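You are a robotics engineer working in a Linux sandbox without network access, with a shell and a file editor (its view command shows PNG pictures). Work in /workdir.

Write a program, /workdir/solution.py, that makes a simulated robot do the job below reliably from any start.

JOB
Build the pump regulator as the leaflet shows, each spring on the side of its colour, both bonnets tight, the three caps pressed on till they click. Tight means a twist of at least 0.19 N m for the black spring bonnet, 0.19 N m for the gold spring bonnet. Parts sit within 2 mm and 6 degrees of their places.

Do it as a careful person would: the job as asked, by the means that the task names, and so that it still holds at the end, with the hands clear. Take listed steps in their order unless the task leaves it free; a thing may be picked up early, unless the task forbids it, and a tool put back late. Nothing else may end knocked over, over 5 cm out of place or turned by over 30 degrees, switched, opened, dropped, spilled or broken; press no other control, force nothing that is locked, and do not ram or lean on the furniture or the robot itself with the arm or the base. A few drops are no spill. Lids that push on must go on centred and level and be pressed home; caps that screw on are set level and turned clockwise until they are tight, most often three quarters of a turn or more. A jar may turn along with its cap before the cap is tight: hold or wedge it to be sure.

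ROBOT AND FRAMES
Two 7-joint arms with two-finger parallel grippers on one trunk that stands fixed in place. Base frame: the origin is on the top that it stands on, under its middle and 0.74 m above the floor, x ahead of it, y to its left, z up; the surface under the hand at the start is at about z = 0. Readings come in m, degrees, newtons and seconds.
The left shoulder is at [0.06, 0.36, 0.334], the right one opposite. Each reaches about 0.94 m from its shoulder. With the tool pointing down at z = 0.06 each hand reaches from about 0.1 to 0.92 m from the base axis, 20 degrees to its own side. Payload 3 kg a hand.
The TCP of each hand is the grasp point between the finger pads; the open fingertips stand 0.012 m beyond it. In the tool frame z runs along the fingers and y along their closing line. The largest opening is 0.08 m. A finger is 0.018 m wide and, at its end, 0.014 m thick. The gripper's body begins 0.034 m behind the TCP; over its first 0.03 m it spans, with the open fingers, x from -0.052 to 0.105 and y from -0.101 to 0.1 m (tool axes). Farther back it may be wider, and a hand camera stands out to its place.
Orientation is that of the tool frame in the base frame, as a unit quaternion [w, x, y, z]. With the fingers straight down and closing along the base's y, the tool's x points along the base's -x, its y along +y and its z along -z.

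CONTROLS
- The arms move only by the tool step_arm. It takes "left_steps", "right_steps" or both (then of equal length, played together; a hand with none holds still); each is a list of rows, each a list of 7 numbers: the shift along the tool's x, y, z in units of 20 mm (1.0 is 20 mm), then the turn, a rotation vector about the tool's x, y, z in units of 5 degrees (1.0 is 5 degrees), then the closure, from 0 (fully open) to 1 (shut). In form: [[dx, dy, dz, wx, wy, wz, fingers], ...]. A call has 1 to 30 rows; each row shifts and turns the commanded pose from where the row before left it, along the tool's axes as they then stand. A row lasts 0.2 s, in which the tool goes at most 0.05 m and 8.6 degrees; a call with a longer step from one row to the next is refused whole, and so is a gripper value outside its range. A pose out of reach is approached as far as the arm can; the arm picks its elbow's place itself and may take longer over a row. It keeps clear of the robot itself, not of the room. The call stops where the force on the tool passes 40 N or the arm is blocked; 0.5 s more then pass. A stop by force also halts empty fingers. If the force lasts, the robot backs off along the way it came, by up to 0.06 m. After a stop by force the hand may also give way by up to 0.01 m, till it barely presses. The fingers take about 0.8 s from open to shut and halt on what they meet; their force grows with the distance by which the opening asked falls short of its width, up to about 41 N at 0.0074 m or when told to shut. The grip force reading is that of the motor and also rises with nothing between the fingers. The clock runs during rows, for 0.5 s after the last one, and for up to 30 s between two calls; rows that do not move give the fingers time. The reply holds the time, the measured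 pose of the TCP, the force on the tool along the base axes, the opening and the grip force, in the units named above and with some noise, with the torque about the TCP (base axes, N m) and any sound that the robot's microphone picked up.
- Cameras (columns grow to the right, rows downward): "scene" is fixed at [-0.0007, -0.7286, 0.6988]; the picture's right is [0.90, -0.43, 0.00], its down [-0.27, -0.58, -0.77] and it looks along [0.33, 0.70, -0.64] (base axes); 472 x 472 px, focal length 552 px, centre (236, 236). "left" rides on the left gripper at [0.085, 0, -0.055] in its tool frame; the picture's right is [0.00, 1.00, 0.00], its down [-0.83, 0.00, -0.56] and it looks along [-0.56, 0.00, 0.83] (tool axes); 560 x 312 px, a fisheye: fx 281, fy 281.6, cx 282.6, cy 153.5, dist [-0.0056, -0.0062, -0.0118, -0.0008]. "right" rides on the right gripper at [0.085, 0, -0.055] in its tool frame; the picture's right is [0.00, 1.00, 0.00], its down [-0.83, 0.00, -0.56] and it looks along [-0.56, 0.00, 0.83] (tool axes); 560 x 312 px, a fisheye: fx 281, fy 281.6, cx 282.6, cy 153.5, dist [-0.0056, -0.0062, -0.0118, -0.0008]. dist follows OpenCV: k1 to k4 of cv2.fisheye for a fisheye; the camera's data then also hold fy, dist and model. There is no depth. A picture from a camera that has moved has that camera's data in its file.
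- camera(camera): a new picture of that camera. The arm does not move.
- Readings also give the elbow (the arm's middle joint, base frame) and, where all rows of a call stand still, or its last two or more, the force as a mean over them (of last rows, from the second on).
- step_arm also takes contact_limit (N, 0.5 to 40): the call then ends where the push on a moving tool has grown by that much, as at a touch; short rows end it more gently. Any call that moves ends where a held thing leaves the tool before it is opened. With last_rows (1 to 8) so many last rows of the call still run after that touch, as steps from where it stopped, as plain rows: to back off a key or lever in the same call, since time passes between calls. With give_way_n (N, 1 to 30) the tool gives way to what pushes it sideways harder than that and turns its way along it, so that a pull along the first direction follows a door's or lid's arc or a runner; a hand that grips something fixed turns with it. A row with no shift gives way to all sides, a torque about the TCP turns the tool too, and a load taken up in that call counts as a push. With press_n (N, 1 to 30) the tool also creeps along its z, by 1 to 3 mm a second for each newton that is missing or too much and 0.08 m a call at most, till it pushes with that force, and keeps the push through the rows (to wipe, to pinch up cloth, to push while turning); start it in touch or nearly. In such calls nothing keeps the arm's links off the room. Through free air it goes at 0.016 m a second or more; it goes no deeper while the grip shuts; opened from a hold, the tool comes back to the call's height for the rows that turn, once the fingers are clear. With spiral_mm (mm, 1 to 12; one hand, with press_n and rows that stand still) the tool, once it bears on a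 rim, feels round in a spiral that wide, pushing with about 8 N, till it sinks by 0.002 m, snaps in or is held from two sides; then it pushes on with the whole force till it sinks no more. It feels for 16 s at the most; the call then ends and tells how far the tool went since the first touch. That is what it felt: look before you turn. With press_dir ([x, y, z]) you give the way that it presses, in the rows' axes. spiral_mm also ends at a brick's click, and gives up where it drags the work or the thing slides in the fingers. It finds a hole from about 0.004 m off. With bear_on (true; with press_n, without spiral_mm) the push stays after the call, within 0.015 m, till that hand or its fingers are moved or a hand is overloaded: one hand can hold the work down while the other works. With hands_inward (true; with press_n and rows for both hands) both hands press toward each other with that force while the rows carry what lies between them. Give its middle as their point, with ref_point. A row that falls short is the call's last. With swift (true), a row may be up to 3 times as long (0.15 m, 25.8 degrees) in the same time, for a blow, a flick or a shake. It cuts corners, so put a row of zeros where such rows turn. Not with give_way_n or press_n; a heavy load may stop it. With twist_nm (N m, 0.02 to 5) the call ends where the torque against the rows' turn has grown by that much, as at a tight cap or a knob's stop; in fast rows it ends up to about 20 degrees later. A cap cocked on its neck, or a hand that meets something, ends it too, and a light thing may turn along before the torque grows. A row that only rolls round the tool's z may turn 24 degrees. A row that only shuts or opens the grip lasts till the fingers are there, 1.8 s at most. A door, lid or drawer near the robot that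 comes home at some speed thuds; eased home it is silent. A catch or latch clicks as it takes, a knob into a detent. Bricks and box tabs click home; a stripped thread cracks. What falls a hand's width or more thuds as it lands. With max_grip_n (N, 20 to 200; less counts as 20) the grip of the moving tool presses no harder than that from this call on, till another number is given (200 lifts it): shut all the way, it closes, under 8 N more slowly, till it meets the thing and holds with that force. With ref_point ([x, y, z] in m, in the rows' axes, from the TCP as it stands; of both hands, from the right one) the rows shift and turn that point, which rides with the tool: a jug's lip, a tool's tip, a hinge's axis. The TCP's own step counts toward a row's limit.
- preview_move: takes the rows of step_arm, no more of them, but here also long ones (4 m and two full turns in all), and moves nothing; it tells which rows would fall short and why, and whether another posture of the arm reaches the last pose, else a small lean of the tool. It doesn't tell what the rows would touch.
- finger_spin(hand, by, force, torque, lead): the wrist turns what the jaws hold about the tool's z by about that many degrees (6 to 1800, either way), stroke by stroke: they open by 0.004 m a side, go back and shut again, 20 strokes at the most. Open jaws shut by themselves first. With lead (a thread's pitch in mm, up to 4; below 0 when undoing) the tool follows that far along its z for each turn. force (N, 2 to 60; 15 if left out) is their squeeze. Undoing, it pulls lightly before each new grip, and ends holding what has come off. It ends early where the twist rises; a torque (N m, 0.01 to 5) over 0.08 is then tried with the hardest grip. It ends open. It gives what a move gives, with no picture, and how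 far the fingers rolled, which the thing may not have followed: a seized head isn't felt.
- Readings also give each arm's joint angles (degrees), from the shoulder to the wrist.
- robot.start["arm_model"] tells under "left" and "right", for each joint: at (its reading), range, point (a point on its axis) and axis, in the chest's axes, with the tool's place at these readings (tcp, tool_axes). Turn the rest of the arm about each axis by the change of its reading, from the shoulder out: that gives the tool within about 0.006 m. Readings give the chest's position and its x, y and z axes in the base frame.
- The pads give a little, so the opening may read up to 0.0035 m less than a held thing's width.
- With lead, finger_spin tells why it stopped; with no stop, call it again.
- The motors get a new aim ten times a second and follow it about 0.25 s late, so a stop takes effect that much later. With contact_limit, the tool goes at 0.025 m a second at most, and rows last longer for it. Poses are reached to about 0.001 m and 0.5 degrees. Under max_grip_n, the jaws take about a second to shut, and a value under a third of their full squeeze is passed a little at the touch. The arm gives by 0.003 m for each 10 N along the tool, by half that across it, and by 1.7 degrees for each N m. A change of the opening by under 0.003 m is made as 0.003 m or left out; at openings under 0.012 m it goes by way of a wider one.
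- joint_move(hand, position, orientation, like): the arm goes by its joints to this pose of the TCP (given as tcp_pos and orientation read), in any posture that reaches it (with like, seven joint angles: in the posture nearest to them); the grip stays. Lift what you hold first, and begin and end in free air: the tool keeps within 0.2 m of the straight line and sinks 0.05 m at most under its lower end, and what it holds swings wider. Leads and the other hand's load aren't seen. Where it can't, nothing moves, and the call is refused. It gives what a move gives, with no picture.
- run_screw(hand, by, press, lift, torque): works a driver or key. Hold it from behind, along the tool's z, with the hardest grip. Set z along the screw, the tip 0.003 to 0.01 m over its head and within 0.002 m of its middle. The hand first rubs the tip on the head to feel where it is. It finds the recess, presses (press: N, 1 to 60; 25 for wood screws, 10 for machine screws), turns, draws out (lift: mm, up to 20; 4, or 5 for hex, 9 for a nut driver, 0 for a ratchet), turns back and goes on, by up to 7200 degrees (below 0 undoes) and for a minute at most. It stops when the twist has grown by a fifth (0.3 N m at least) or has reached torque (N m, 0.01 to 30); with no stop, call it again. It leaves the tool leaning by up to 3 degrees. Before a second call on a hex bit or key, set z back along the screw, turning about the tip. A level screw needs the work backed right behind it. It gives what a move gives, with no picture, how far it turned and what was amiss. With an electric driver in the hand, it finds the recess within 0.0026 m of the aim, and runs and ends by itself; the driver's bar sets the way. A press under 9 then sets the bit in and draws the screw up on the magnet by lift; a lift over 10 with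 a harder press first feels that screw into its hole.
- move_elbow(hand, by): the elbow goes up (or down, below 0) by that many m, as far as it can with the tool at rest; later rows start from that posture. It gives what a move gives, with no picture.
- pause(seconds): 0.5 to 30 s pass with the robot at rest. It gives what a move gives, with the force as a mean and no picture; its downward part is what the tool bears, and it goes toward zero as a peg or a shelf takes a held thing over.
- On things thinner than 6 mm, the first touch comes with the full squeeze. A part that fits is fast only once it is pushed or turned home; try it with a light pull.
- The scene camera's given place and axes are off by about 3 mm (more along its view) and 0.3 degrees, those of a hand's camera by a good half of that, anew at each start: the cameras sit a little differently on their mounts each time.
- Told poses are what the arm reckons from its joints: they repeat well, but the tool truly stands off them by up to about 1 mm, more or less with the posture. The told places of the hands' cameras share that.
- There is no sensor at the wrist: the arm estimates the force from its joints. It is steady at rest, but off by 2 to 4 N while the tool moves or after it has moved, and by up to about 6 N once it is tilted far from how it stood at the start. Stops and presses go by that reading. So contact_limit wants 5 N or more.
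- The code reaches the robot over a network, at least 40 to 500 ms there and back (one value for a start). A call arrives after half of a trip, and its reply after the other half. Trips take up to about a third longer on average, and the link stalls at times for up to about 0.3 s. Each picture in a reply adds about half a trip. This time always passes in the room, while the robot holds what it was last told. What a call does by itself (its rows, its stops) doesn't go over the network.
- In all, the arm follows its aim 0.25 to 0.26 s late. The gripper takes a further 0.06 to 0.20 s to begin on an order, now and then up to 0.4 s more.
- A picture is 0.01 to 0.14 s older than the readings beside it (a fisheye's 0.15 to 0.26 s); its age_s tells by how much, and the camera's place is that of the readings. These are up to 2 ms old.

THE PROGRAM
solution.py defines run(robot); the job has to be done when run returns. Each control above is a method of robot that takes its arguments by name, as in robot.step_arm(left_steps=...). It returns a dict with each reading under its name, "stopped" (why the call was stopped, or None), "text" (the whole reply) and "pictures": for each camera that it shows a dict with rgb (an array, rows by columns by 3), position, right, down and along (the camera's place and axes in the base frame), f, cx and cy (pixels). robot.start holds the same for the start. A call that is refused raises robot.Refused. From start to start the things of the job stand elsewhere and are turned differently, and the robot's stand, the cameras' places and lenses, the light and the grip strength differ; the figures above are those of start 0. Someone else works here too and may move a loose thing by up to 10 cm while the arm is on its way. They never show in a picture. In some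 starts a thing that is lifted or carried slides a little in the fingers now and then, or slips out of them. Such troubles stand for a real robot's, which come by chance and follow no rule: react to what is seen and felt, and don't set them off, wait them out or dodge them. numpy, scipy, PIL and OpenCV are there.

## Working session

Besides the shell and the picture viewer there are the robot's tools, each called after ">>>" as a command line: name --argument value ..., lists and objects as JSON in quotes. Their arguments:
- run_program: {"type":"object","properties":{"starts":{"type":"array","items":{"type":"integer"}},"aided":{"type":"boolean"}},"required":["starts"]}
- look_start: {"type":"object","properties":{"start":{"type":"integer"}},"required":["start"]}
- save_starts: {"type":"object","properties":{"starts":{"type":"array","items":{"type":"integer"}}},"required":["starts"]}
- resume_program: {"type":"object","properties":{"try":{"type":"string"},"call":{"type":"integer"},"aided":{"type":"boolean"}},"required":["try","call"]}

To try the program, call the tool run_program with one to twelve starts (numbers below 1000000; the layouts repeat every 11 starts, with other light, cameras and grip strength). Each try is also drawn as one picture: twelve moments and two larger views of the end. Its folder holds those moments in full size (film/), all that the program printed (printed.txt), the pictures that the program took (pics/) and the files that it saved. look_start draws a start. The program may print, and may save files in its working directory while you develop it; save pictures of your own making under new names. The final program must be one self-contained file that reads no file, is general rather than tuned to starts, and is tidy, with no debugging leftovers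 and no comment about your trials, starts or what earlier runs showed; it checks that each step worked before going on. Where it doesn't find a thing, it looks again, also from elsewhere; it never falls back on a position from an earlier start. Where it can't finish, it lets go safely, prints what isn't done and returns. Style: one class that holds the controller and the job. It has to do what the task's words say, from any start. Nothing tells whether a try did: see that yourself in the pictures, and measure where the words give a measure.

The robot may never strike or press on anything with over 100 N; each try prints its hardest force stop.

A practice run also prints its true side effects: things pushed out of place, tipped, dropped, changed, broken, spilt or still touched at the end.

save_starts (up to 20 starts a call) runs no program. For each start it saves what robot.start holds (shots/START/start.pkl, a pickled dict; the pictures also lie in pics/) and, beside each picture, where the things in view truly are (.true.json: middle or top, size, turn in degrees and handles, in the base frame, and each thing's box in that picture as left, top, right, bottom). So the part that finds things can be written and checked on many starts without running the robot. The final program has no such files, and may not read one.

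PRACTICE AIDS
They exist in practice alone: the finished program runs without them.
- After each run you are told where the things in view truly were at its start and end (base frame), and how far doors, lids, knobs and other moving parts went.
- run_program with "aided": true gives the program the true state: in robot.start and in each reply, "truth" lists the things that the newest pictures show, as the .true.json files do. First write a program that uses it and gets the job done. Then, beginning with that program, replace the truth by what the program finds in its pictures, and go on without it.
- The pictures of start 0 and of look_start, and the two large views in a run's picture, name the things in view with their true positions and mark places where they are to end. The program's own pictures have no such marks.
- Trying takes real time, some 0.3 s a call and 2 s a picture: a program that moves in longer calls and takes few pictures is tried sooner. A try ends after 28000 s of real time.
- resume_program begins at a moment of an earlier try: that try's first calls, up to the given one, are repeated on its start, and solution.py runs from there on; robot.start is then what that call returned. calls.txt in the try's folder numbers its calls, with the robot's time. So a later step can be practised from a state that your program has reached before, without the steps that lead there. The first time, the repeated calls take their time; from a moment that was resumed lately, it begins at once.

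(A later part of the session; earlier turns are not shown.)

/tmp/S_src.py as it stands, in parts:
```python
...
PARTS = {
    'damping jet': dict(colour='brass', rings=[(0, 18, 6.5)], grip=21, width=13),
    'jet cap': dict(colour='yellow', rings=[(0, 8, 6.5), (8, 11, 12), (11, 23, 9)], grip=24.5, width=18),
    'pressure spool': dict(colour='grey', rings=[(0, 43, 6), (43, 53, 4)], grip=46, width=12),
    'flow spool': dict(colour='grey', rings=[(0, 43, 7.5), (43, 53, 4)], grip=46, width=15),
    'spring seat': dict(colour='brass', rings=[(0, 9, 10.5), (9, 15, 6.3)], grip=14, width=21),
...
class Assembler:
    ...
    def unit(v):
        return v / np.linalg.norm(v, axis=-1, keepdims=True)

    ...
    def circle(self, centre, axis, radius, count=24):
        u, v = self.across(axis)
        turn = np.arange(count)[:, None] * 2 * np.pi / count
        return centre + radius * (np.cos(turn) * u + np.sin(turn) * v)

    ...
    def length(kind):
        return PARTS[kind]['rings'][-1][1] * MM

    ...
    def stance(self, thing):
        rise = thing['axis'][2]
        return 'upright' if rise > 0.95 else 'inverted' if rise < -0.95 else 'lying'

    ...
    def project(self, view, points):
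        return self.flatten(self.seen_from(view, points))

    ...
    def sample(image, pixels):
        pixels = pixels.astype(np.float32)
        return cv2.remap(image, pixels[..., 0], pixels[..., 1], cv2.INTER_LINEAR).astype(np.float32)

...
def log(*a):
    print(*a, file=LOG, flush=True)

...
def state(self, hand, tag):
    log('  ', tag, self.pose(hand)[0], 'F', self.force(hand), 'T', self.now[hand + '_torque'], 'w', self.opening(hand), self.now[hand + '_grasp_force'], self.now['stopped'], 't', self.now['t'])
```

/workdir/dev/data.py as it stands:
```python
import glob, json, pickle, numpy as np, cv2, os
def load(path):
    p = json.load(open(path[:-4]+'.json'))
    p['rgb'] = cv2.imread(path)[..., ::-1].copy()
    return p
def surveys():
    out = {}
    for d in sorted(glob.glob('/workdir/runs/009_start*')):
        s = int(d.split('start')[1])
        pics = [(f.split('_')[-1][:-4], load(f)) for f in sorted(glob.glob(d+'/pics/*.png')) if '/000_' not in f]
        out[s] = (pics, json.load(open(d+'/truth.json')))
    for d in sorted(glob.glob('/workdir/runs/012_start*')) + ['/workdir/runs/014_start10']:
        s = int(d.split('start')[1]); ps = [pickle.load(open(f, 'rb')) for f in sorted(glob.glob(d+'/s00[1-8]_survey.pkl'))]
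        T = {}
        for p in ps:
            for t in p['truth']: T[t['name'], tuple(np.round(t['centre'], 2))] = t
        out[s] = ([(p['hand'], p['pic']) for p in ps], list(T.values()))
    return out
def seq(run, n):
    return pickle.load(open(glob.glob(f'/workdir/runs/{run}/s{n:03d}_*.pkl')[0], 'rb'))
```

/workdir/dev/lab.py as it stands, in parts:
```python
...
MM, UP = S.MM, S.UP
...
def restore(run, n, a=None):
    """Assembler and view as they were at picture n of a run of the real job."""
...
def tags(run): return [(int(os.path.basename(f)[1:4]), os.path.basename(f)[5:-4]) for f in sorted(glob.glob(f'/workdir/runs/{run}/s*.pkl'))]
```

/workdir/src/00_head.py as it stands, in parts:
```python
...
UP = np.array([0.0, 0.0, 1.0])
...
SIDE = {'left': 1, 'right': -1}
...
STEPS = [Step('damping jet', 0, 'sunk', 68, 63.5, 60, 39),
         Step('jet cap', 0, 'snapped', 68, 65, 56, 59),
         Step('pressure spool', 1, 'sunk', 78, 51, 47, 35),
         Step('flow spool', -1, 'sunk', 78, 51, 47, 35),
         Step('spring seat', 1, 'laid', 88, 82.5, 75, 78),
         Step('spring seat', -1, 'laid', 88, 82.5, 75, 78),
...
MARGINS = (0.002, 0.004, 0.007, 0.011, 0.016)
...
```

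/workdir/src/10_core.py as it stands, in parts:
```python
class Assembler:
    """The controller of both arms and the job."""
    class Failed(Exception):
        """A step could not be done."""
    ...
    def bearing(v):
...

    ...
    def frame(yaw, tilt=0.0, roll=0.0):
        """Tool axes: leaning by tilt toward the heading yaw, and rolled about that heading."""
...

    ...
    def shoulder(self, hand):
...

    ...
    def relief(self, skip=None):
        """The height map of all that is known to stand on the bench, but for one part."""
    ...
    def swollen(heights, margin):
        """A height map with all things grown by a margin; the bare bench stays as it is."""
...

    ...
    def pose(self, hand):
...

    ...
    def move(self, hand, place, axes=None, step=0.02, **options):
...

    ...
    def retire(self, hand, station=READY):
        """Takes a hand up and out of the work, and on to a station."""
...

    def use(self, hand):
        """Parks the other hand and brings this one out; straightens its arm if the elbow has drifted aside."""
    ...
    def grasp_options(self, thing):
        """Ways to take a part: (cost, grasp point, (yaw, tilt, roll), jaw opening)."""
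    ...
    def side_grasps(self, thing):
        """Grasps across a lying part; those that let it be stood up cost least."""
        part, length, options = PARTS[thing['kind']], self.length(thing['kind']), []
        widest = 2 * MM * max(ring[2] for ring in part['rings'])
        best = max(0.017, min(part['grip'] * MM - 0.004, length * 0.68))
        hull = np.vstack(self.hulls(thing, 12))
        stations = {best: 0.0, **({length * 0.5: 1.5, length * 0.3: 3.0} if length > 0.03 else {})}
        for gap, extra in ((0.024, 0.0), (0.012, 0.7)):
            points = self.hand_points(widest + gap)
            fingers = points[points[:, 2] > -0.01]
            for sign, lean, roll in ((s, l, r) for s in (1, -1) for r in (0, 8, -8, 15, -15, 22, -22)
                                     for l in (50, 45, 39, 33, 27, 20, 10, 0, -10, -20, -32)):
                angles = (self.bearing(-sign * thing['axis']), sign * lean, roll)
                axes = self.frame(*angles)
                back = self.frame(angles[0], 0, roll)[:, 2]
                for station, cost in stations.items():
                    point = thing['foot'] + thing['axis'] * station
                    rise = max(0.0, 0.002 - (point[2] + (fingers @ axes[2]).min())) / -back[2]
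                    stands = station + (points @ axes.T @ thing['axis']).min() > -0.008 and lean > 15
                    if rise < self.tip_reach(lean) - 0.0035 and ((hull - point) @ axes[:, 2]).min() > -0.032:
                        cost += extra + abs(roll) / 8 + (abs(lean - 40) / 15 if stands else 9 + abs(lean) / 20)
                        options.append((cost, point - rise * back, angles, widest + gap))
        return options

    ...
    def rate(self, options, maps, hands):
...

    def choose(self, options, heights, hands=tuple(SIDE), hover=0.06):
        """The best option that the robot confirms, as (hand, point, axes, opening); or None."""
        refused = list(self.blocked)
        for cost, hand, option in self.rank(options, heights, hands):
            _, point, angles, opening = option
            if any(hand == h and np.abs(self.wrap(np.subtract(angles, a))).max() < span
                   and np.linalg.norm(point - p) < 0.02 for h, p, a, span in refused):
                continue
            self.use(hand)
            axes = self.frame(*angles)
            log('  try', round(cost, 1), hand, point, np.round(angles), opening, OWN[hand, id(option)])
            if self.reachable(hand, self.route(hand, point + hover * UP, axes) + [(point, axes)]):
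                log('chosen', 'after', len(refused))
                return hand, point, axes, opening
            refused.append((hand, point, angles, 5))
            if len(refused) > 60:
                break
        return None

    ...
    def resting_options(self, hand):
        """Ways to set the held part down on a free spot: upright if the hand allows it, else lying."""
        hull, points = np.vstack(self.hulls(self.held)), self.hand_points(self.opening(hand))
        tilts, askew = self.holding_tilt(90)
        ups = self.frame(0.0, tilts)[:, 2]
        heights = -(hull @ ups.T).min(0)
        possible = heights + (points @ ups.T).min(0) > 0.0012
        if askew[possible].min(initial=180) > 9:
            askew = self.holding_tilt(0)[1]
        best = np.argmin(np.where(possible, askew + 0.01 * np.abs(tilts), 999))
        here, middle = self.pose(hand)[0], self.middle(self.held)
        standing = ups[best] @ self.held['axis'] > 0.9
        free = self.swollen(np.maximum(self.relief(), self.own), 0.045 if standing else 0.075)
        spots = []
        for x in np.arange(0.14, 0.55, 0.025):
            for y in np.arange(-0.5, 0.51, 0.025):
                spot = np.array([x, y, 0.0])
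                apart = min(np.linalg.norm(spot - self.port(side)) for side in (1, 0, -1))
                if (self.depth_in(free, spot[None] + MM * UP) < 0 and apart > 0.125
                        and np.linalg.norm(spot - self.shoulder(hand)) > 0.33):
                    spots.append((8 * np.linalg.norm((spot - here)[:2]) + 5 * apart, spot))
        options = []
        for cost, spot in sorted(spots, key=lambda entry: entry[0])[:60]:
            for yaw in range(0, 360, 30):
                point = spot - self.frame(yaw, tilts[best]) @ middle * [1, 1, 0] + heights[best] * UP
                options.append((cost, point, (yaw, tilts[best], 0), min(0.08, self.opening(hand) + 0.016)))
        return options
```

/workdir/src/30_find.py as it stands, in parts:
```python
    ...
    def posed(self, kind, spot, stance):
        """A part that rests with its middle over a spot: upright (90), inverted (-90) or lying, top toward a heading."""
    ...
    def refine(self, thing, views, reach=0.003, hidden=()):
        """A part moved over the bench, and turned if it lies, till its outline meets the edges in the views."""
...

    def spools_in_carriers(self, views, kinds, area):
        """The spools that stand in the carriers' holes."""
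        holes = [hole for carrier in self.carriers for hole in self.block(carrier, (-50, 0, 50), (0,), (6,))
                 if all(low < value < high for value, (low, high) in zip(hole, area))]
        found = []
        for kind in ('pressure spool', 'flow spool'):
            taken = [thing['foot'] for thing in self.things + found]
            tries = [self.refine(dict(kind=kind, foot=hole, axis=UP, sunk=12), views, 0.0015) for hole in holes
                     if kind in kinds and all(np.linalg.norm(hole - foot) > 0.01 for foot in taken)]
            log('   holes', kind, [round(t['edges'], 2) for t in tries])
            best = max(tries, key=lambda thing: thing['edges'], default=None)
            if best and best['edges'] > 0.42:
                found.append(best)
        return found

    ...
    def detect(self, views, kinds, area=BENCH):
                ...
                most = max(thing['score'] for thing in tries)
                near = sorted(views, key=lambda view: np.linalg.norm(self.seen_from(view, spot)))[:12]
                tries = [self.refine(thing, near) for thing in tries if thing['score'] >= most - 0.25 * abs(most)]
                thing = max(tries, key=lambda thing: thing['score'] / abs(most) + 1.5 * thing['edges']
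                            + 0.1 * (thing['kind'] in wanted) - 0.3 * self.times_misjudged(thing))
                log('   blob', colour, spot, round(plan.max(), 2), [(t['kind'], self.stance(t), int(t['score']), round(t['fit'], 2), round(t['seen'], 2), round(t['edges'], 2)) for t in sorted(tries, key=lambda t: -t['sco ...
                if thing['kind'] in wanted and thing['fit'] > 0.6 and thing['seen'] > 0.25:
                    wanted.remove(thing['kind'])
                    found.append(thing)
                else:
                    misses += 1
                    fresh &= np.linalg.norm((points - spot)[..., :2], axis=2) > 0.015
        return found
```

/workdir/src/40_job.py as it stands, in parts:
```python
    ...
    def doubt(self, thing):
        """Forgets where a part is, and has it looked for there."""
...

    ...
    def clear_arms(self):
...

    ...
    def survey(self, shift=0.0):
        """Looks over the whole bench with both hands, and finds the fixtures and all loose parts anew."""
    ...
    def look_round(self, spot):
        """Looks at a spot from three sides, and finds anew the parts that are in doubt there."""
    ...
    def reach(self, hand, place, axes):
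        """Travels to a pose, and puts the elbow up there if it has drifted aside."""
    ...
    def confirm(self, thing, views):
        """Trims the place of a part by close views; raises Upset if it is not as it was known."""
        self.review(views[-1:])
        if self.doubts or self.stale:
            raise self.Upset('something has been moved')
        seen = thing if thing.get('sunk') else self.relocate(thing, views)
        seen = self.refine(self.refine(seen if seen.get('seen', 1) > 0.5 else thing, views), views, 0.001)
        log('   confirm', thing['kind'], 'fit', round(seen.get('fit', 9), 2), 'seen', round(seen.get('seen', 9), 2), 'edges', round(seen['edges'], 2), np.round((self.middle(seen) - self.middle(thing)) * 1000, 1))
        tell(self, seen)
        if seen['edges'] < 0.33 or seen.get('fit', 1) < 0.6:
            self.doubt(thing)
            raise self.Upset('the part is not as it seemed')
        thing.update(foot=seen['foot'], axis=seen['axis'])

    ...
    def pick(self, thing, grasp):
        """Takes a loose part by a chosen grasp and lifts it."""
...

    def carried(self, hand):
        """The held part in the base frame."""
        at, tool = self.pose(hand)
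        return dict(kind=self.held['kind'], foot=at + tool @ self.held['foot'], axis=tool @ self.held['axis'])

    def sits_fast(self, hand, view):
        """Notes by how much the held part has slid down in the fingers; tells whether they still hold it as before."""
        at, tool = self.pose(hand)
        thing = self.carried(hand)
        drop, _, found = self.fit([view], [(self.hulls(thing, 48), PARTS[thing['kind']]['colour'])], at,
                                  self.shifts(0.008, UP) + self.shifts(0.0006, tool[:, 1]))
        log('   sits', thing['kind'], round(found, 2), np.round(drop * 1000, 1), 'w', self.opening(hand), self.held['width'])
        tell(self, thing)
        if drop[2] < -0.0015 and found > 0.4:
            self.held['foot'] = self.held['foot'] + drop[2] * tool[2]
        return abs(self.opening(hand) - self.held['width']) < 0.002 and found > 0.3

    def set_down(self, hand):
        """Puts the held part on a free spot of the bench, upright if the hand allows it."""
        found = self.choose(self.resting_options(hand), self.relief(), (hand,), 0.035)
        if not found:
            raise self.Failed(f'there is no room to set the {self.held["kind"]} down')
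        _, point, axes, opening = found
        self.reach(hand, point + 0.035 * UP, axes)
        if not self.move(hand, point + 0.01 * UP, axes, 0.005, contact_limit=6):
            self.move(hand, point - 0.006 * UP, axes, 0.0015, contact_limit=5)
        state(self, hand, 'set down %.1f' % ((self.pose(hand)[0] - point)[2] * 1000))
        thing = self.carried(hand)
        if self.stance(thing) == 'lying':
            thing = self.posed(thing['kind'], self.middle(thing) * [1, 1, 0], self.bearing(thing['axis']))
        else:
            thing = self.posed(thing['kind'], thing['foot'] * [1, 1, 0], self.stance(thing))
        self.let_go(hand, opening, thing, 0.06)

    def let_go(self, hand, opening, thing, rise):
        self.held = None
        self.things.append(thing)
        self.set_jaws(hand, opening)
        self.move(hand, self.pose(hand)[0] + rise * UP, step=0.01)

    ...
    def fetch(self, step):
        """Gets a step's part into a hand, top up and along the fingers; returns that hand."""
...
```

View /tmp/a.png

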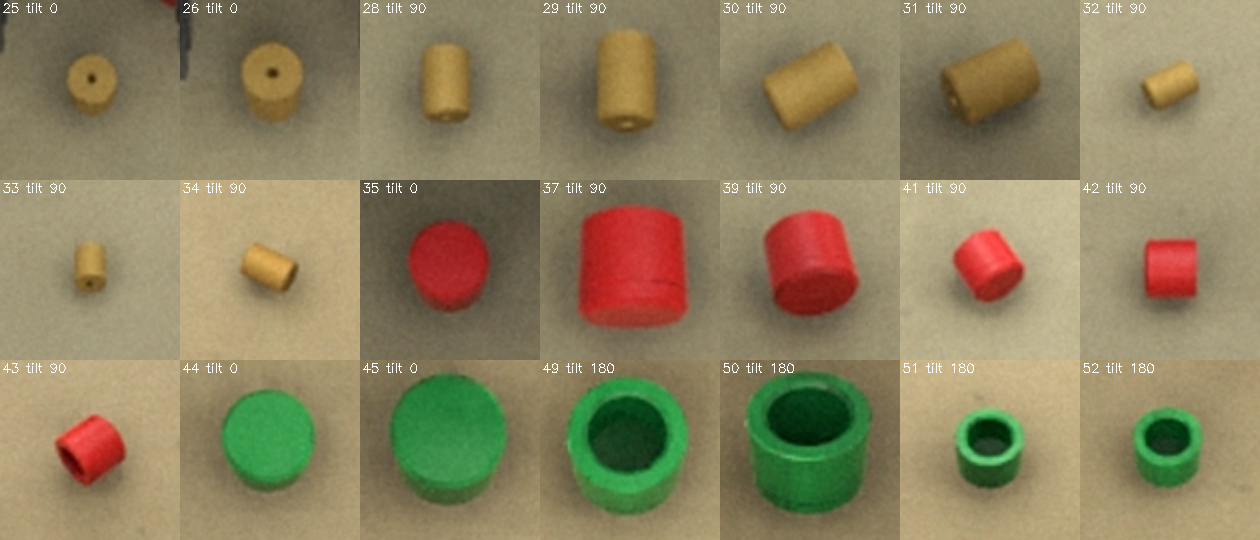

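```bash
cd /workdir; python3 - <<'E'
def sub(path, old, new):
    s = open(path).read()
    assert s.count(old) == 1, (path, old, s.count(old))
    open(path, 'w').write(s.replace(old, new))
f = 'src/30_find.py'
sub(f, """    def spools_in_carriers(""", """    def hollow_on_top(self, cap, views):
        \"\"\"Above 0 where the views show that a tamper cap's dark, open end is the one taken for its top.\"\"\"
        radius, votes = PARTS[cap['kind']]['rings'][0][2] * MM, 0.0
        for sign, centre in ((1, cap['foot'] + cap['axis'] * self.length(cap['kind'])), (-1, cap['foot'])):
            spots = np.stack([self.circle(centre, cap['axis'], share * radius) for share in (0.25, 0.82)])
            for view in views:
                sight = view['at'] + view['tool'] @ view['place'] - centre
                facing = sign * cap['axis'] @ self.unit(sight)
                pixels = self.project(view, spots)
                if facing > 0.3 and self.sample(view['clear'].astype(np.uint8), pixels).all():
                    middle, rim = np.median(self.sample(view['rgb'], pixels).max(2), 1)
                    votes += sign * facing * np.clip(0.75 - middle / (rim + 1), -0.25, 0.25) / np.linalg.norm(sight)
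        return votes

    def right_way_up(self, thing, views):
        \"\"\"A part as it is, or turned end for end if the views show it so.\"\"\"
        turned = dict(thing, foot=thing['foot'] + thing['axis'] * self.length(thing['kind']), axis=-thing['axis'])
        if 'tamper' in thing['kind']:
            log('   hollow', round(self.hollow_on_top(thing, views), 2))
            return turned if self.hollow_on_top(thing, views) > 0 else thing
        if len(PARTS[thing['kind']]['rings']) > 1 and self.length(thing['kind']) < 0.03 and self.stance(thing) != 'lying':
            turned = self.refine(turned, views)
            log('   flip', round(thing['edges'], 2), round(turned['edges'], 2))
            return turned if turned['edges'] > thing['edges'] + 0.06 else thing
        return thing

    def spools_in_carriers(""")
E
cd dev; cat > t_flip.py <<'E'
from lab import *
import collections
res = collections.defaultdict(list)
for run in ('019_start37', '020_start38', '020_start39', '020_start41', '023_start8'):
    a = None; prev = None
    for n, tag in tags(run):
        if tag not in ('pick', 'view_from_above', 'run', 'look_round'): prev = None; continue
        a, v = restore(run, n, a)
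        for t in v['truth']:
            if t['name'] not in ('jet cap', 'spring seat', 'spring guide', 'red tamper cap', 'green tamper cap'): continue
            c = np.array(t['centre'])
            if np.linalg.norm((c - v['at'])[:2]) > (0.045 if tag != 'look_round' else 0.09) or c[2] > 0.02 or 5 < t['tilt'] < 175: continue
            th = a.posed(t['name'], c * [1, 1, 0], 'upright' if t['tilt'] < 5 else 'inverted')
            th = a.refine(th, [v])
            if 'tamper' in t['name']: res[t['name'], t['tilt'] > 90].append('%.2f' % a.hollow_on_top(th, [v]))
            else:
                tu = a.refine(dict(th, foot=th['foot'] + th['axis'] * a.length(th['kind']), axis=-th['axis']), [v])
                res[t['name'], t['tilt'] > 90].append('%.2f/%.2f' % (th['edges'], tu['edges']))
for k in sorted(res): print(k, ' '.join(res[k]))
a = None; vs = []
for n in (41, 42, 43):
    a, v = restore('023_start8', n, a); vs.append(v)
for h in range(0, 360, 10):
    th = a.refine(a.posed('red tamper cap', np.array([0.5165, -0.203, 0]), h), vs)
    if th['edges'] > 0.8: print(h, round(th['edges'], 2), [round(a.hollow_on_top(th, [v]), 2) for v in vs])
E
python3 t_flip.py
```

```text
('green tamper cap', False) -1.03 0.00 -1.91 -1.30 -1.02 0.00 -1.86 -1.44 -1.85 -1.47 -1.52 -1.82
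('green tamper cap', True) -1.89 -1.45 -0.99 -0.99 -0.99
('jet cap', False) 0.92/0.69 0.90/0.56 0.89/0.62 0.87/0.61 0.86/0.52 0.88/0.60 0.87/0.54 0.90/0.78 0.17/0.13 0.92/0.67 0.91/0.55 0.89/0.80 0.86/0.51 0.91/0.80 0.89/0.59 0.88/0.72 0.91/0.80 0.91/0.80 0.91/0.59
('jet cap', True) 0.90/0.70 0.90/0.67 0.89/0.67 0.88/0.68 0.89/0.69 0.88/0.59 0.85/0.56 0.90/0.68 0.89/0.68 0.88/0.61 0.84/0.55 0.90/0.68 0.88/0.66 0.91/0.90 0.90/0.89
('red tamper cap', False) -0.90 -1.67 -1.45 -1.88 -1.45 -1.27 -1.80 -1.45 -1.83 -1.33 -0.96 -1.03 -0.97 -1.88 -1.46 -0.96 -1.00 -1.01 -1.86 -1.45 -1.42 -1.16 -1.43 -1.46 0.00 0.00 -1.51 -1.82
('spring guide', False) 0.74/0.74 0.69/0.37 0.74/0.67 0.65/0.36 0.70/0.67 0.66/0.34 0.70/0.66 0.63/0.34 0.69/0.34 0.64/0.34 0.72/0.67 0.70/0.36 0.69/0.63 0.61/0.26 0.73/0.63 0.61/0.31 0.60/0.57 0.60/0.30 0.69/0.65 0.62/0.29 0.75/0.71
('spring seat', False) 0.83/0.82 0.82/0.81 0.82/0.81 0.79/0.60 0.77/0.58 0.77/0.44 0.82/0.81 0.81/0.80 0.76/0.56 0.84/0.83 0.81/0.60 0.84/0.83 0.80/0.57 0.79/0.73 0.82/0.81 0.76/0.59 0.84/0.84 0.83/0.82 0.83/0.83 0.76/0.61 0.83/0.82 0.82/0.82
20 0.8 [np.float64(0.5), 0.0, 0.0]
30 0.84 [np.float64(0.47), 0.0, np.float64(0.01)]
40 0.81 [np.float64(0.41), 0.0, np.float64(0.08)]
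200 0.8 [np.float64(-0.5), 0.0, 0.0]
210 0.84 [np.float64(-0.47), 0.0, np.float64(-0.01)]
220 0.81 [np.float64(-0.41), 0.0, np.float64(-0.08)]
```

```bash
cd /workdir; python3 - <<'E'
def sub(path, old, new):
    s = open(path).read()
    assert s.count(old) == 1, (path, old, s.count(old))
    open(path, 'w').write(s.replace(old, new))
h, c, f, j = 'src/00_head.py', 'src/10_core.py', 'src/30_find.py', 'src/40_job.py'
sub(f, "                    found.append(thing)\n                else:", "                    found.append(self.right_way_up(thing, near))\n                else:")
sub(j, "        thing.update(foot=seen['foot'], axis=seen['axis'])", "        seen = self.right_way_up(seen, views)\n        thing.update(foot=seen['foot'], axis=seen['axis'])")
sub(c, '''    def choose(self, options, heights, hands=tuple(SIDE), hover=0.06):
        """The best option that the robot confirms, as (hand, point, axes, opening); or None."""''', '''    def choose(self, options, heights, hands=tuple(SIDE), hover=0.06, suits=None):
        """The best option that suits and that the robot confirms, as (hand, point, axes, opening); or None."""''')
sub(c, """            self.use(hand)
            axes = self.frame(*angles)
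""", """            axes = self.frame(*angles)
            if suits and not suits(point, axes):
                refused.append((hand, point, angles, 5))
                continue
            self.use(hand)
""")
sub(c, """                    spots.append((8 * np.linalg.norm((spot - here)[:2]) + 5 * apart, spot))""",
"""                    stretch = max(0.0, np.linalg.norm(spot - self.shoulder(hand)) - 0.6)
                    spots.append((8 * np.linalg.norm((spot - here)[:2]) + 5 * apart + 25 * stretch, spot))""")
sub(c, """        for cost, spot in sorted(spots, key=lambda entry: entry[0])[:60]:
            for yaw in range(0, 360, 30):
                point = spot - self.frame(yaw, tilts[best]) @ middle * [1, 1, 0] + heights[best] * UP
                options.append((cost, point, (yaw, tilts[best], 0), min(0.08, self.opening(hand) + 0.016)))
        return options
""", """        for cost, spot in sorted(spots, key=lambda entry: entry[0])[:60]:
            for yaw in range(0, 360, 30):
                point = spot - self.frame(yaw, tilts[best]) @ middle * [1, 1, 0] + heights[best] * UP
                options.append((cost, point, (yaw, tilts[best], 0), min(0.08, self.opening(hand) + 0.016)))
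        return options

    def handy(self, thing, maps):
        \"\"\"Tells whether a part would lie open to one of its best grasps.\"\"\"
        options = sorted(self.grasp_options(thing), key=lambda option: -option[0])
        best = {round(option[2][0] / 90) % 4: option for option in options if option[0] < options[-1][0] + 2}
        return any(cost < option[0] + 6 for cost, _, option in self.rate(list(best.values()), maps, SIDE))
""")
sub(c, "for x in np.arange(0.14, 0.55, 0.025):\n            for y in np.arange(-0.5, 0.51, 0.025):", "for x in np.arange(0.14, 0.55, 0.035):\n            for y in np.arange(-0.49, 0.5, 0.035):")
s = open(j).read()
a, b = s.index("    def carried("), s.index("    def sits_fast(")
s = s[:a] + '''    def carried(self, at, tool):
        """The held part in the base frame, with the tool at a pose."""
        return dict(kind=self.held['kind'], foot=at + tool @ self.held['foot'], axis=tool @ self.held['axis'])

    def released(self, at, tool):
        """The held part as it comes to rest on the bench when it is let go at a pose."""
        thing = self.carried(at, tool)
        if self.stance(thing) == 'lying':
            return self.posed(thing['kind'], self.middle(thing) * [1, 1, 0], self.bearing(thing['axis']))
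        return self.posed(thing['kind'], thing['foot'] * [1, 1, 0], self.stance(thing))

''' + s[b:]
a, b = s.index("    def set_down("), s.index("    def let_go(")
s = s[:a] + '''    def set_down(self, hand):
        """Puts the held part where it is easy to take again, upright if the hand allows it."""
        heights = self.relief()
        maps = [self.swollen(heights, margin) for margin in MARGINS]
        found = self.choose(self.resting_options(hand), heights, (hand,), 0.035,
                            lambda *pose: self.handy(self.released(*pose), maps))
        if not found:
            self.retire(hand)
            found = self.choose(self.resting_options(hand), heights, (hand,), 0.035)
        if not found:
            raise self.Failed(f'there is no room to set the {self.held["kind"]} down')
        _, point, axes, opening = found
        self.reach(hand, point + 0.035 * UP, axes)
        if not self.move(hand, point + 0.01 * UP, axes, 0.005, contact_limit=6):
            self.move(hand, point - 0.006 * UP, axes, 0.0015, contact_limit=5)
        state(self, hand, 'set down %.1f' % ((self.pose(hand)[0] - point)[2] * 1000))
        self.let_go(hand, opening, self.released(*self.pose(hand)), 0.06)

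''' + s[b:]
s = s.replace("thing = self.carried(hand)", "thing = self.carried(at, tool)").replace("self.carried(hand)", "self.carried(*self.pose(hand))")
open(j, 'w').write(s)
E
cat > src/exp6.py <<'E'

def run(robot):
    a = Assembler(robot)
    a.clear_arms(); a.survey()
    todo = [('damping jet', 1), ('red tamper cap', 2), ('spring seat', 2), ('green tamper cap', 1), ('jet cap', 2), ('spring guide', 2), ('flow spool', 1), ('red regulator spring', 1)]
    for kind, turns in todo:
        log('=====', kind, a.now['t'])
        step = next(s for s in STEPS if s.kind == kind)
        thing = next(t for t in a.things if t['kind'] == kind)
        real = PARTS[kind]
        try:
            for goal in ('lying', 'inverted')[:turns]:
                if goal == 'inverted':
                    L = real['rings'][-1][1]
                    PARTS[kind] = dict(real, rings=[(L - h, L - l, r) for l, h, r in real['rings'][::-1]])
                    thing.update(foot=thing['foot'] + thing['axis'] * a.length(kind), axis=-thing['axis'])
                for _ in range(4):
                    opts = [o for o in a.grasp_options(thing) if goal != 'lying' or abs(o[2][1]) in (33, 50)]
                    grasp = a.choose(opts, a.relief(thing))
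                    try:
                        a.pick(thing, grasp); break
                    except a.Upset as e:
                        log('UPSET', e)
                        if a.doubts:
                            a.look_round(a.doubts.pop()); thing = a.things[-1]
                if goal == 'lying':
                    ht = a.holding_tilt
                    a.holding_tilt = lambda rise: ht(0)
                    a.set_down(grasp[0])
                    del a.holding_tilt
                else:
                    a.set_down(grasp[0])
                thing = a.things[-1]
            PARTS[kind] = real
            log('RECOVER', kind, a.now['t'])
            a.doubt(thing)
            hidden = [t for t in a.things if t['kind'] == kind]
            search = a.search
            a.search = lambda step: [t for t in search(step) if not any(t is h for h in hidden)]
            for _ in range(8):
                try:
                    if a.held: a.set_down(a.active)
                    hand = a.fetch(step); break
                except a.Upset as e: log('UPSET', e)
            del a.search
            log('RECOVERED', kind, a.now['t'])
            a.set_down(hand)
        except Exception as e:
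            import traceback; log(traceback.format_exc())
            PARTS[kind] = real
            if a.held: a.set_down(a.active)
E
./build.sh src/exp6.py
```

```text
(no output)
```

>>> run_program --starts '[8,3]' --aided true

```text
start 8: the program ran to its end; ended at 2168 s after 1058 calls; force stops 0; side effects: none; picture: runs/024_start8/film.png
truly, at the start (base frame, m): pressure spool middle [0.225, -0.211, 0.033], turned -83.0 degrees; spring seat middle [0.376, 0.257, 0.008], turned 117.0 degrees; red regulator spring middle [0.345, -0.161, 0.018], turned 70.0 degrees; spring guide middle [0.357, -0.355, 0.011], turned 172.0 degrees; flow spool middle [0.316, 0.276, 0.027], turned -5.0 degrees; spring seat middle [0.399, 0.053, 0.008], turned 66.0 degrees; green regulator spring middle [0.335, 0.159, 0.018], turned 35.0 degrees; spring guide middle [0.168, 0.147, 0.011], turned 124.0 degrees; damping jet middle [0.209, 0.107, 0.009], turned -105.0 degrees; black spring bonnet middle [0.399, 0.134, 0.017], turned -104.0 degrees; red tamper cap middle [0.229, 0.147, 0.009], turned -116.0 degrees; gold spring bonnet middle [0.237, 0.007, 0.019], turned -105.0 degrees; green tamper cap middle [0.376, -0.245, 0.009], turned -94.0 degrees; jet cap middle [0.171, -0.02, 0.012], turned 14.0 degrees; regulator leaflet middle [0.567, 0.135, 0.133], turned -94.0 degrees; left spool carrier middle [0.231, -0.261, 0.009], turned -83.0 degrees
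truly, at the end (base frame, m): pressure spool middle [0.225, -0.211, 0.033], turned -83.0 degrees; spring seat middle [0.489, -0.245, 0.008], turned 79.0 degrees; red regulator spring middle [0.42, 0.35, 0.018], turned 2.0 degrees; spring guide middle [0.357, -0.355, 0.011], turned 172.0 degrees; flow spool middle [0.209, 0.141, 0.027], turned -34.0 degrees; spring seat middle [0.399, 0.053, 0.008], turned 66.0 degrees; green regulator spring middle [0.335, 0.159, 0.018], turned 35.0 degrees; spring guide middle [0.174, 0.071, 0.011], turned 146.0 degrees; damping jet middle [0.42, -0.105, 0.009], turned -104.0 degrees; black spring bonnet middle [0.399, 0.134, 0.017], turned -104.0 degrees; red tamper cap middle [0.42, -0.175, 0.009], turned -26.0 degrees; gold spring bonnet middle [0.237, 0.007, 0.019], turned -105.0 degrees; green tamper cap middle [0.455, -0.35, 0.009], turned 169.0 degrees; jet cap middle [0.45, -0.456, 0.011], turned -114.0 degrees; right spool carrier middle [0.23, 0.27, 0.009], turned -90.0 degrees; regulator leaflet middle [0.568, 0.134, 0.133], turned -94.0 degrees

start 3: the program ran to its end; ended at 1546 s after 923 calls; force stops 0; side effects: none; picture: runs/024_start3/film.png
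truly, at the start (base frame, m): pressure spool middle [0.259, -0.068, 0.033], turned -85.0 degrees; spring seat middle [0.228, 0.122, 0.008], turned -83.0 degrees; red regulator spring middle [0.41, -0.045, 0.018], turned 111.0 degrees; spring guide middle [0.323, -0.289, 0.011], turned 54.0 degrees; flow spool middle [0.296, 0.258, 0.027], turned 115.0 degrees; spring seat middle [0.202, -0.202, 0.008], turned -116.0 degrees; green regulator spring middle [0.176, 0.069, 0.018], turned -104.0 degrees; spring guide middle [0.478, 0.278, 0.011], turned 43.0 degrees; damping jet middle [0.155, 0.019, 0.009], turned -60.0 degrees; black spring bonnet middle [0.401, -0.235, 0.017], turned -135.0 degrees; red tamper cap middle [0.368, 0.311, 0.009], turned 65.0 degrees; gold spring bonnet middle [0.094, 0.179, 0.019], turned -101.0 degrees; green tamper cap middle [0.195, -0.09, 0.009], turned 111.0 degrees; jet cap middle [0.118, 0.007, 0.012], turned 10.0 degrees; regulator leaflet middle [0.56, 0.028, 0.133], turned -91.0 degrees
truly, at the end (base frame, m):
```

```bash
cd /workdir; for r in 024_start8 024_start3; do echo "### $r"; sed -e 's/np.float64//g' runs/$r/log.txt | awk '/=====/{f=0} /^RECOVER /{f=1} /Traceback|Failed/{print} f' | grep -E 'RECOVER|UPSET|LOST|TOUCH|shut|set down|hollow|blob' | sed -e 's/F \[.*\] w/w/; s/stopped in.*t \([0-9.]*\)$/\1/' | cut -c1-165; done
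```

```text
### 024_start8
RECOVER damping jet 262.9
   blob brass [ 0.4569 -0.1774  0.    ] 0.77 [('damping jet', 'lying', 1141, (0.9), (0.91), 0.72)]
   shut [ 0.452  -0.1708  0.0141] w 0.0115 37.0 None t 320.9
   set down -0.0 [ 0.4586 -0.1819  0.0141] w 0.0115 36.3 337.3
UPSET the part lies a little otherwise
   shut [ 0.464  -0.1778  0.0168] w 0.0115 37.0 None t 359.0
   set down -0.4 [ 0.4856 -0.1839  0.0176] w 0.0115 37.8 374.7
   shut [ 0.4894 -0.176   0.0212] w 0.0119 37.2 None t 399.5
RECOVERED damping jet 401.7
   set down -0.2 [ 0.4206 -0.1054  0.021 ] w 0.0119 36.7 413.2
RECOVER red tamper cap 540.1
   blob red [ 0.49   -0.1738  0.    ] 0.91 [('red tamper cap', 'upright', 2688, (0.98), (0.98), 0.88), ('red tamper cap', 'lying', 2411, (0.92), (0.97), 0.62)]
   hollow -2.97
   hollow -1.92
   hollow -3.39
   shut [ 0.4895 -0.1735  0.0174] w 0.02 36.7 None t 595.1
RECOVERED red tamper cap 597.2
   set down -0.3 [ 0.4209 -0.1753  0.0171] w 0.02 36.6 605.3
RECOVER spring seat 698.5
   blob brass [ 0.4904 -0.1754  0.    ] 0.9 [('spring seat', 'inverted', 2005, (0.96), (0.94), 0.78), ('spring seat', 'lying', 1844, (0.98), (0.96), 0.64), ('spring 
   shut [ 0.4889 -0.1753  0.0225] w 0.0196 36.9 None t 747.6
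   set down 0.7 [ 0.49   -0.2316  0.0164] w 0.0196 37.2 762.5
UPSET the part lies a little otherwise
   shut [ 0.4843 -0.2578  0.0175] w 0.0209 36.8 None t 804.0
   set down 4.1 [ 0.4966 -0.2445  0.0216] w 0.0209 37.4 819.1
UPSET the part lies a little otherwise
   shut [ 0.5003 -0.2407  0.0139] w 0.02 36.9 None t 847.4
RECOVERED spring seat 849.6
   set down -0.0 [ 0.4903 -0.245   0.0139] w 0.0198 36.9 857.4
RECOVER green tamper cap 890.7
   blob green [ 0.463  -0.3519  0.    ] 0.92 [('green tamper cap', 'lying', 3009, (0.97), (0.97), 0.83), ('green tamper cap', 'upright', 2520, (0.76), (0.97), 0.47)]
   hollow 0.67
   hollow -1.58
   hollow -3.92
   shut [ 0.466  -0.3559  0.0167] w 0.0238 36.8 None t 995.0
   set down -2.1 [ 0.4551 -0.3543  0.0164] w 0.0238 37.1 1015.4
   hollow -1.85
   hollow -3.14
   shut [ 0.4557 -0.3507  0.0168] w 0.0236 37.1 None t 1038.2
RECOVERED green tamper cap 1040.4
   set down 0.2 [ 0.4558 -0.3501  0.017 ] w 0.0236 37.7 1048.2
RECOVER jet cap 1153.6
   blob yellow [ 0.4198 -0.4513  0.    ] 0.91 [('jet cap', 'lying', 2532, (0.99), (0.98), 0.83), ('jet cap', 'inverted', 2325, (0.94), (0.97), 0.62), ('jet cap', 'up
   shut [ 0.4215 -0.4559  0.0141] w 0.0227 37.1 None t 1200.1
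   set down 0.2 [ 0.4511 -0.4531  0.0161] w 0.0227 37.8 1224.2
UPSET the part lies a little otherwise
   shut [ 0.4426 -0.4598  0.0137] w 0.0225 37.3 None t 1263.9
   set down -0.1 [ 0.4513 -0.4551  0.0152] w 0.0225 36.9 1286.7
UPSET the part lies a little otherwise
   shut [ 0.4462 -0.4526  0.0142] w 0.0227 36.7 None t 1314.3
   set down -0.3 [ 0.4507 -0.4548  0.0157] w 0.0227 37.1 1337.4
UPSET the part lies a little otherwise
   shut [ 0.4478 -0.4542  0.0142] w 0.0227 37.5 None t 1364.3
   set down -0.3 [ 0.4509 -0.455   0.0154] w 0.0227 37.1 1388.0
UPSET the part lies a little otherwise
   shut [ 0.4459 -0.4547  0.0141] w 0.0227 36.6 None t 1417.3
   set down -0.5 [ 0.4505 -0.455   0.0153] w 0.0227 37.3 1440.4
UPSET the part lies a little otherwise
   shut [ 0.446  -0.4554  0.0147] w 0.0225 37.0 None t 1468.1
   set down -0.4 [ 0.4505 -0.4552  0.016 ] w 0.0225 36.9 1490.5
UPSET the part lies a little otherwise
   shut [ 0.4466 -0.4558  0.0142] w 0.0225 37.0 None t 1519.8
   set down -0.3 [ 0.4502 -0.4557  0.0156] w 0.0225 37.5 1542.2
UPSET the part lies a little otherwise
   shut [ 0.4452 -0.4577  0.014 ] w 0.0225 37.4 None t 1568.8
   set down -0.5 [ 0.4506 -0.455   0.0152] w 0.0225 37.3 1590.9
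UPSET the part lies a little otherwise
RECOVERED jet cap 1602.4
RECOVER spring guide 1705.9
   blob grey [0.1377 0.1114 0.    ] 0.88 [('spring guide', 'lying', 1767, (0.84), (0.95), 0.43), ('spring guide', 'upright', 1561, (0.66), (0.95), 0.35), ('spring gu
UPSET the part lies a little otherwise
   shut [0.1395 0.1147 0.0169] w 0.0196 37.2 None t 1754.4
   set down 2.5 [0.1397 0.0753 0.0211] w 0.0196 37.0 1770.6
UPSET the part lies a little otherwise
   shut [0.1411 0.0763 0.0245] w 0.0194 36.9 None t 1801.0
RECOVERED spring guide 1803.2
   set down -0.0 [0.1746 0.0704 0.0245] w 0.0194 36.2 1811.5
RECOVER flow spool 1851.7
   blob grey [0.3593 0.3431 0.    ] 0.85 [('flow spool', 'lying', 3608, (0.93), (0.96), 0.62), ('flow spool', 'lying', 3189, (0.81), (0.96), 0.44), ('pressure spool'
   shut [0.3592 0.3428 0.0168] w 0.0139 37.1 None t 1928.7
   set down 0.9 [0.3239 0.2452 0.038 ] w 0.0139 36.8 1948.0
   shut [0.3194 0.2451 0.0461] w 0.0139 37.0 None t 1975.3
RECOVERED flow spool 1977.5
   set down -0.0 [0.2108 0.1409 0.0461] w 0.0139 37.2 1986.7
RECOVER red regulator spring 2029.2
   blob red [0.3497 0.3524 0.    ] 0.91 [('red regulator spring', 'lying', 4245, (0.98), (0.98), 0.78)]
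   shut [0.3478 0.3546 0.0171] w 0.0191 37.1 None t 2108.0
   set down -0.3 [0.4202 0.357  0.0241] w 0.0191 36.7 2123.7
   shut [0.4203 0.3504 0.0296] w 0.02 37.1 None t 2152.8
RECOVERED red regulator spring 2155.0
   set down -0.0 [0.4206 0.3497 0.0296] w 0.02 36.8 2164.8
### 024_start3
RECOVER damping jet 189.8
   blob brass [0.4204 0.3867 0.    ] 0.78 [('damping jet', 'lying', 999, (0.87), (0.91), 0.69)]
   shut [0.4272 0.39   0.017 ] w 0.0116 37.0 None t 260.8
   set down -0.5 [0.4285 0.3902 0.0178] w 0.0115 36.7 277.5
   shut [0.4186 0.3842 0.0207] w 0.0118 37.3 None t 300.0
RECOVERED damping jet 301.8
   set down -0.0 [0.4207 0.3847 0.0207] w 0.0118 37.0 310.8
RECOVER red tamper cap 412.8
   blob red [0.5235 0.3851 0.    ] 0.91 [('red tamper cap', 'upright', 2671, (0.98), (0.98), 0.88), ('red tamper cap', 'lying', 2446, (0.92), (0.98), 0.66)]
   hollow -2.98
   hollow -1.91
   hollow -3.36
   shut [0.5242 0.3844 0.0167] w 0.0202 36.7 None t 448.1
RECOVERED red tamper cap 449.8
   set down -0.2 [0.5241 0.3851 0.0165] w 0.0202 37.1 455.9
RECOVER spring seat 529.4
   blob brass [ 0.4964 -0.3126  0.    ] 0.9 [('spring seat', 'upright', 1662, (0.89), (0.93), 0.59), ('spring seat', 'inverted', 1446, (0.75), (0.93), 0.47), ('sprin
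   shut [ 0.496  -0.3129  0.0137] w 0.0199 36.5 None t 597.3
RECOVERED spring seat 599.1
   set down -0.1 [ 0.4907 -0.3147  0.0136] w 0.0199 37.8 604.9
RECOVER jet cap 681.2
   blob yellow [ 0.4175 -0.4201  0.    ] 0.91 [('jet cap', 'inverted', 2492, (0.98), (0.98), 0.81), ('jet cap', 'upright', 2388, (0.93), (0.97), 0.64), ('jet cap', '
   shut [ 0.4197 -0.4191  0.0284] w 0.0221 37.0 None t 717.3
   set down 0.0 [ 0.434  -0.4287  0.0161] w 0.0221 37.3 738.9
   shut [ 0.4154 -0.4161  0.0141] w 0.0224 36.6 None t 754.2
   set down 0.2 [ 0.4511 -0.4176  0.016 ] w 0.0224 36.9 776.8
UPSET the part lies a little otherwise
   shut [ 0.4484 -0.4141  0.0143] w 0.0226 36.7 None t 795.9
   set down 0.2 [ 0.4519 -0.4186  0.016 ] w 0.0226 37.0 818.0
UPSET the part lies a little otherwise
   shut [ 0.4492 -0.4125  0.014 ] w 0.0226 37.0 None t 836.8
   set down 0.4 [ 0.4517 -0.4176  0.0161] w 0.0226 37.4 859.5
UPSET the part lies a little otherwise
   shut [ 0.4475 -0.4148  0.0136] w 0.0226 37.0 None t 880.6
   set down 1.6 [ 0.4508 -0.4174  0.017 ] w 0.0224 36.9 902.3
UPSET the part lies a little otherwise
   shut [ 0.4475 -0.4155  0.0138] w 0.0226 36.9 None t 921.8
   set down 0.4 [ 0.4513 -0.4182  0.0158] w 0.0226 37.2 944.0
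UPSET the part lies a little otherwise
   shut [ 0.449  -0.4136  0.014 ] w 0.0224 36.8 None t 962.9
   set down 0.0 [ 0.4513 -0.4175  0.0156] w 0.0224 37.7 985.8
UPSET the part lies a little otherwise
   shut [ 0.4492 -0.4132  0.0141] w 0.0224 37.1 None t 1005.5
LOST jet cap [ 0.4511 -0.4164  0.0602] stopped in row 23 (right hand): the held thing left the tool; the commanded pose is now the measured one
UPSET the part has slipped out
   blob yellow [ 0.4391 -0.4284  0.    ] 0.91 [('jet cap', 'inverted', 2509, (0.98), (0.98), 0.79), ('jet cap', 'upright', 2426, (0.94), (0.97), 0.65), ('jet cap', '
   shut [ 0.4395 -0.428   0.0278] w 0.0221 37.4 None t 1057.4
   set down 0.2 [ 0.4331 -0.428   0.0162] w 0.0221 36.7 1079.5
UPSET the part lies a little otherwise
RECOVERED jet cap 1088.0
RECOVER spring guide 1176.6
   blob grey [ 0.5278 -0.4201  0.    ] 0.87 [('spring guide', 'lying', 1912, (0.84), (0.94), 0.45), ('spring guide', 'upright', 1779, (0.75), (0.95), 0.47)]
   shut [ 0.5332 -0.4202  0.017 ] w 0.0196 36.4 None t 1208.9
   set down 1.9 [ 0.5251 -0.4252  0.0205] w 0.0196 36.9 1220.8
UPSET the part lies a little otherwise
   shut [ 0.5253 -0.4244  0.0245] w 0.0197 36.5 None t 1242.7
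RECOVERED spring guide 1244.5
   set down -0.3 [ 0.5261 -0.4202  0.0242] w 0.0197 37.1 1250.7
RECOVER flow spool 1288.1
   blob grey [0.3149 0.4816 0.    ] 0.87 [('flow spool', 'lying', 2973, (0.9), (0.95), 0.57), ('flow spool', 'lying', 2729, (0.83), (0.95), 0.46), ('pressure spool',
   shut [0.3146 0.4808 0.0227] w 0.0134 37.0 None t 1354.9
   set down -1.4 [ 0.3493 -0.0844  0.0354] w 0.0134 37.3 1367.8
   shut [ 0.3481 -0.0688  0.0464] w 0.014 36.8 None t 1395.7
RECOVERED flow spool 1397.5
   set down -0.2 [ 0.3503 -0.0697  0.0462] w 0.0139 36.6 1407.7
RECOVER red regulator spring 1449.0
   blob red [0.3138 0.4841 0.    ] 0.91 [('red regulator spring', 'lying', 3275, (0.98), (0.97), 0.8)]
   shut [0.3145 0.4959 0.0159] w 0.019 37.2 None t 1502.2
   set down 1.3 [0.39   0.4579 0.0264] w 0.019 36.8 1518.8
   shut [0.3836 0.4542 0.0302] w 0.0197 37.0 None t 1535.2
RECOVERED red regulator spring 1537.0
   set down -0.3 [0.4203 0.4558 0.0299] w 0.0197 37.1 1543.4
```

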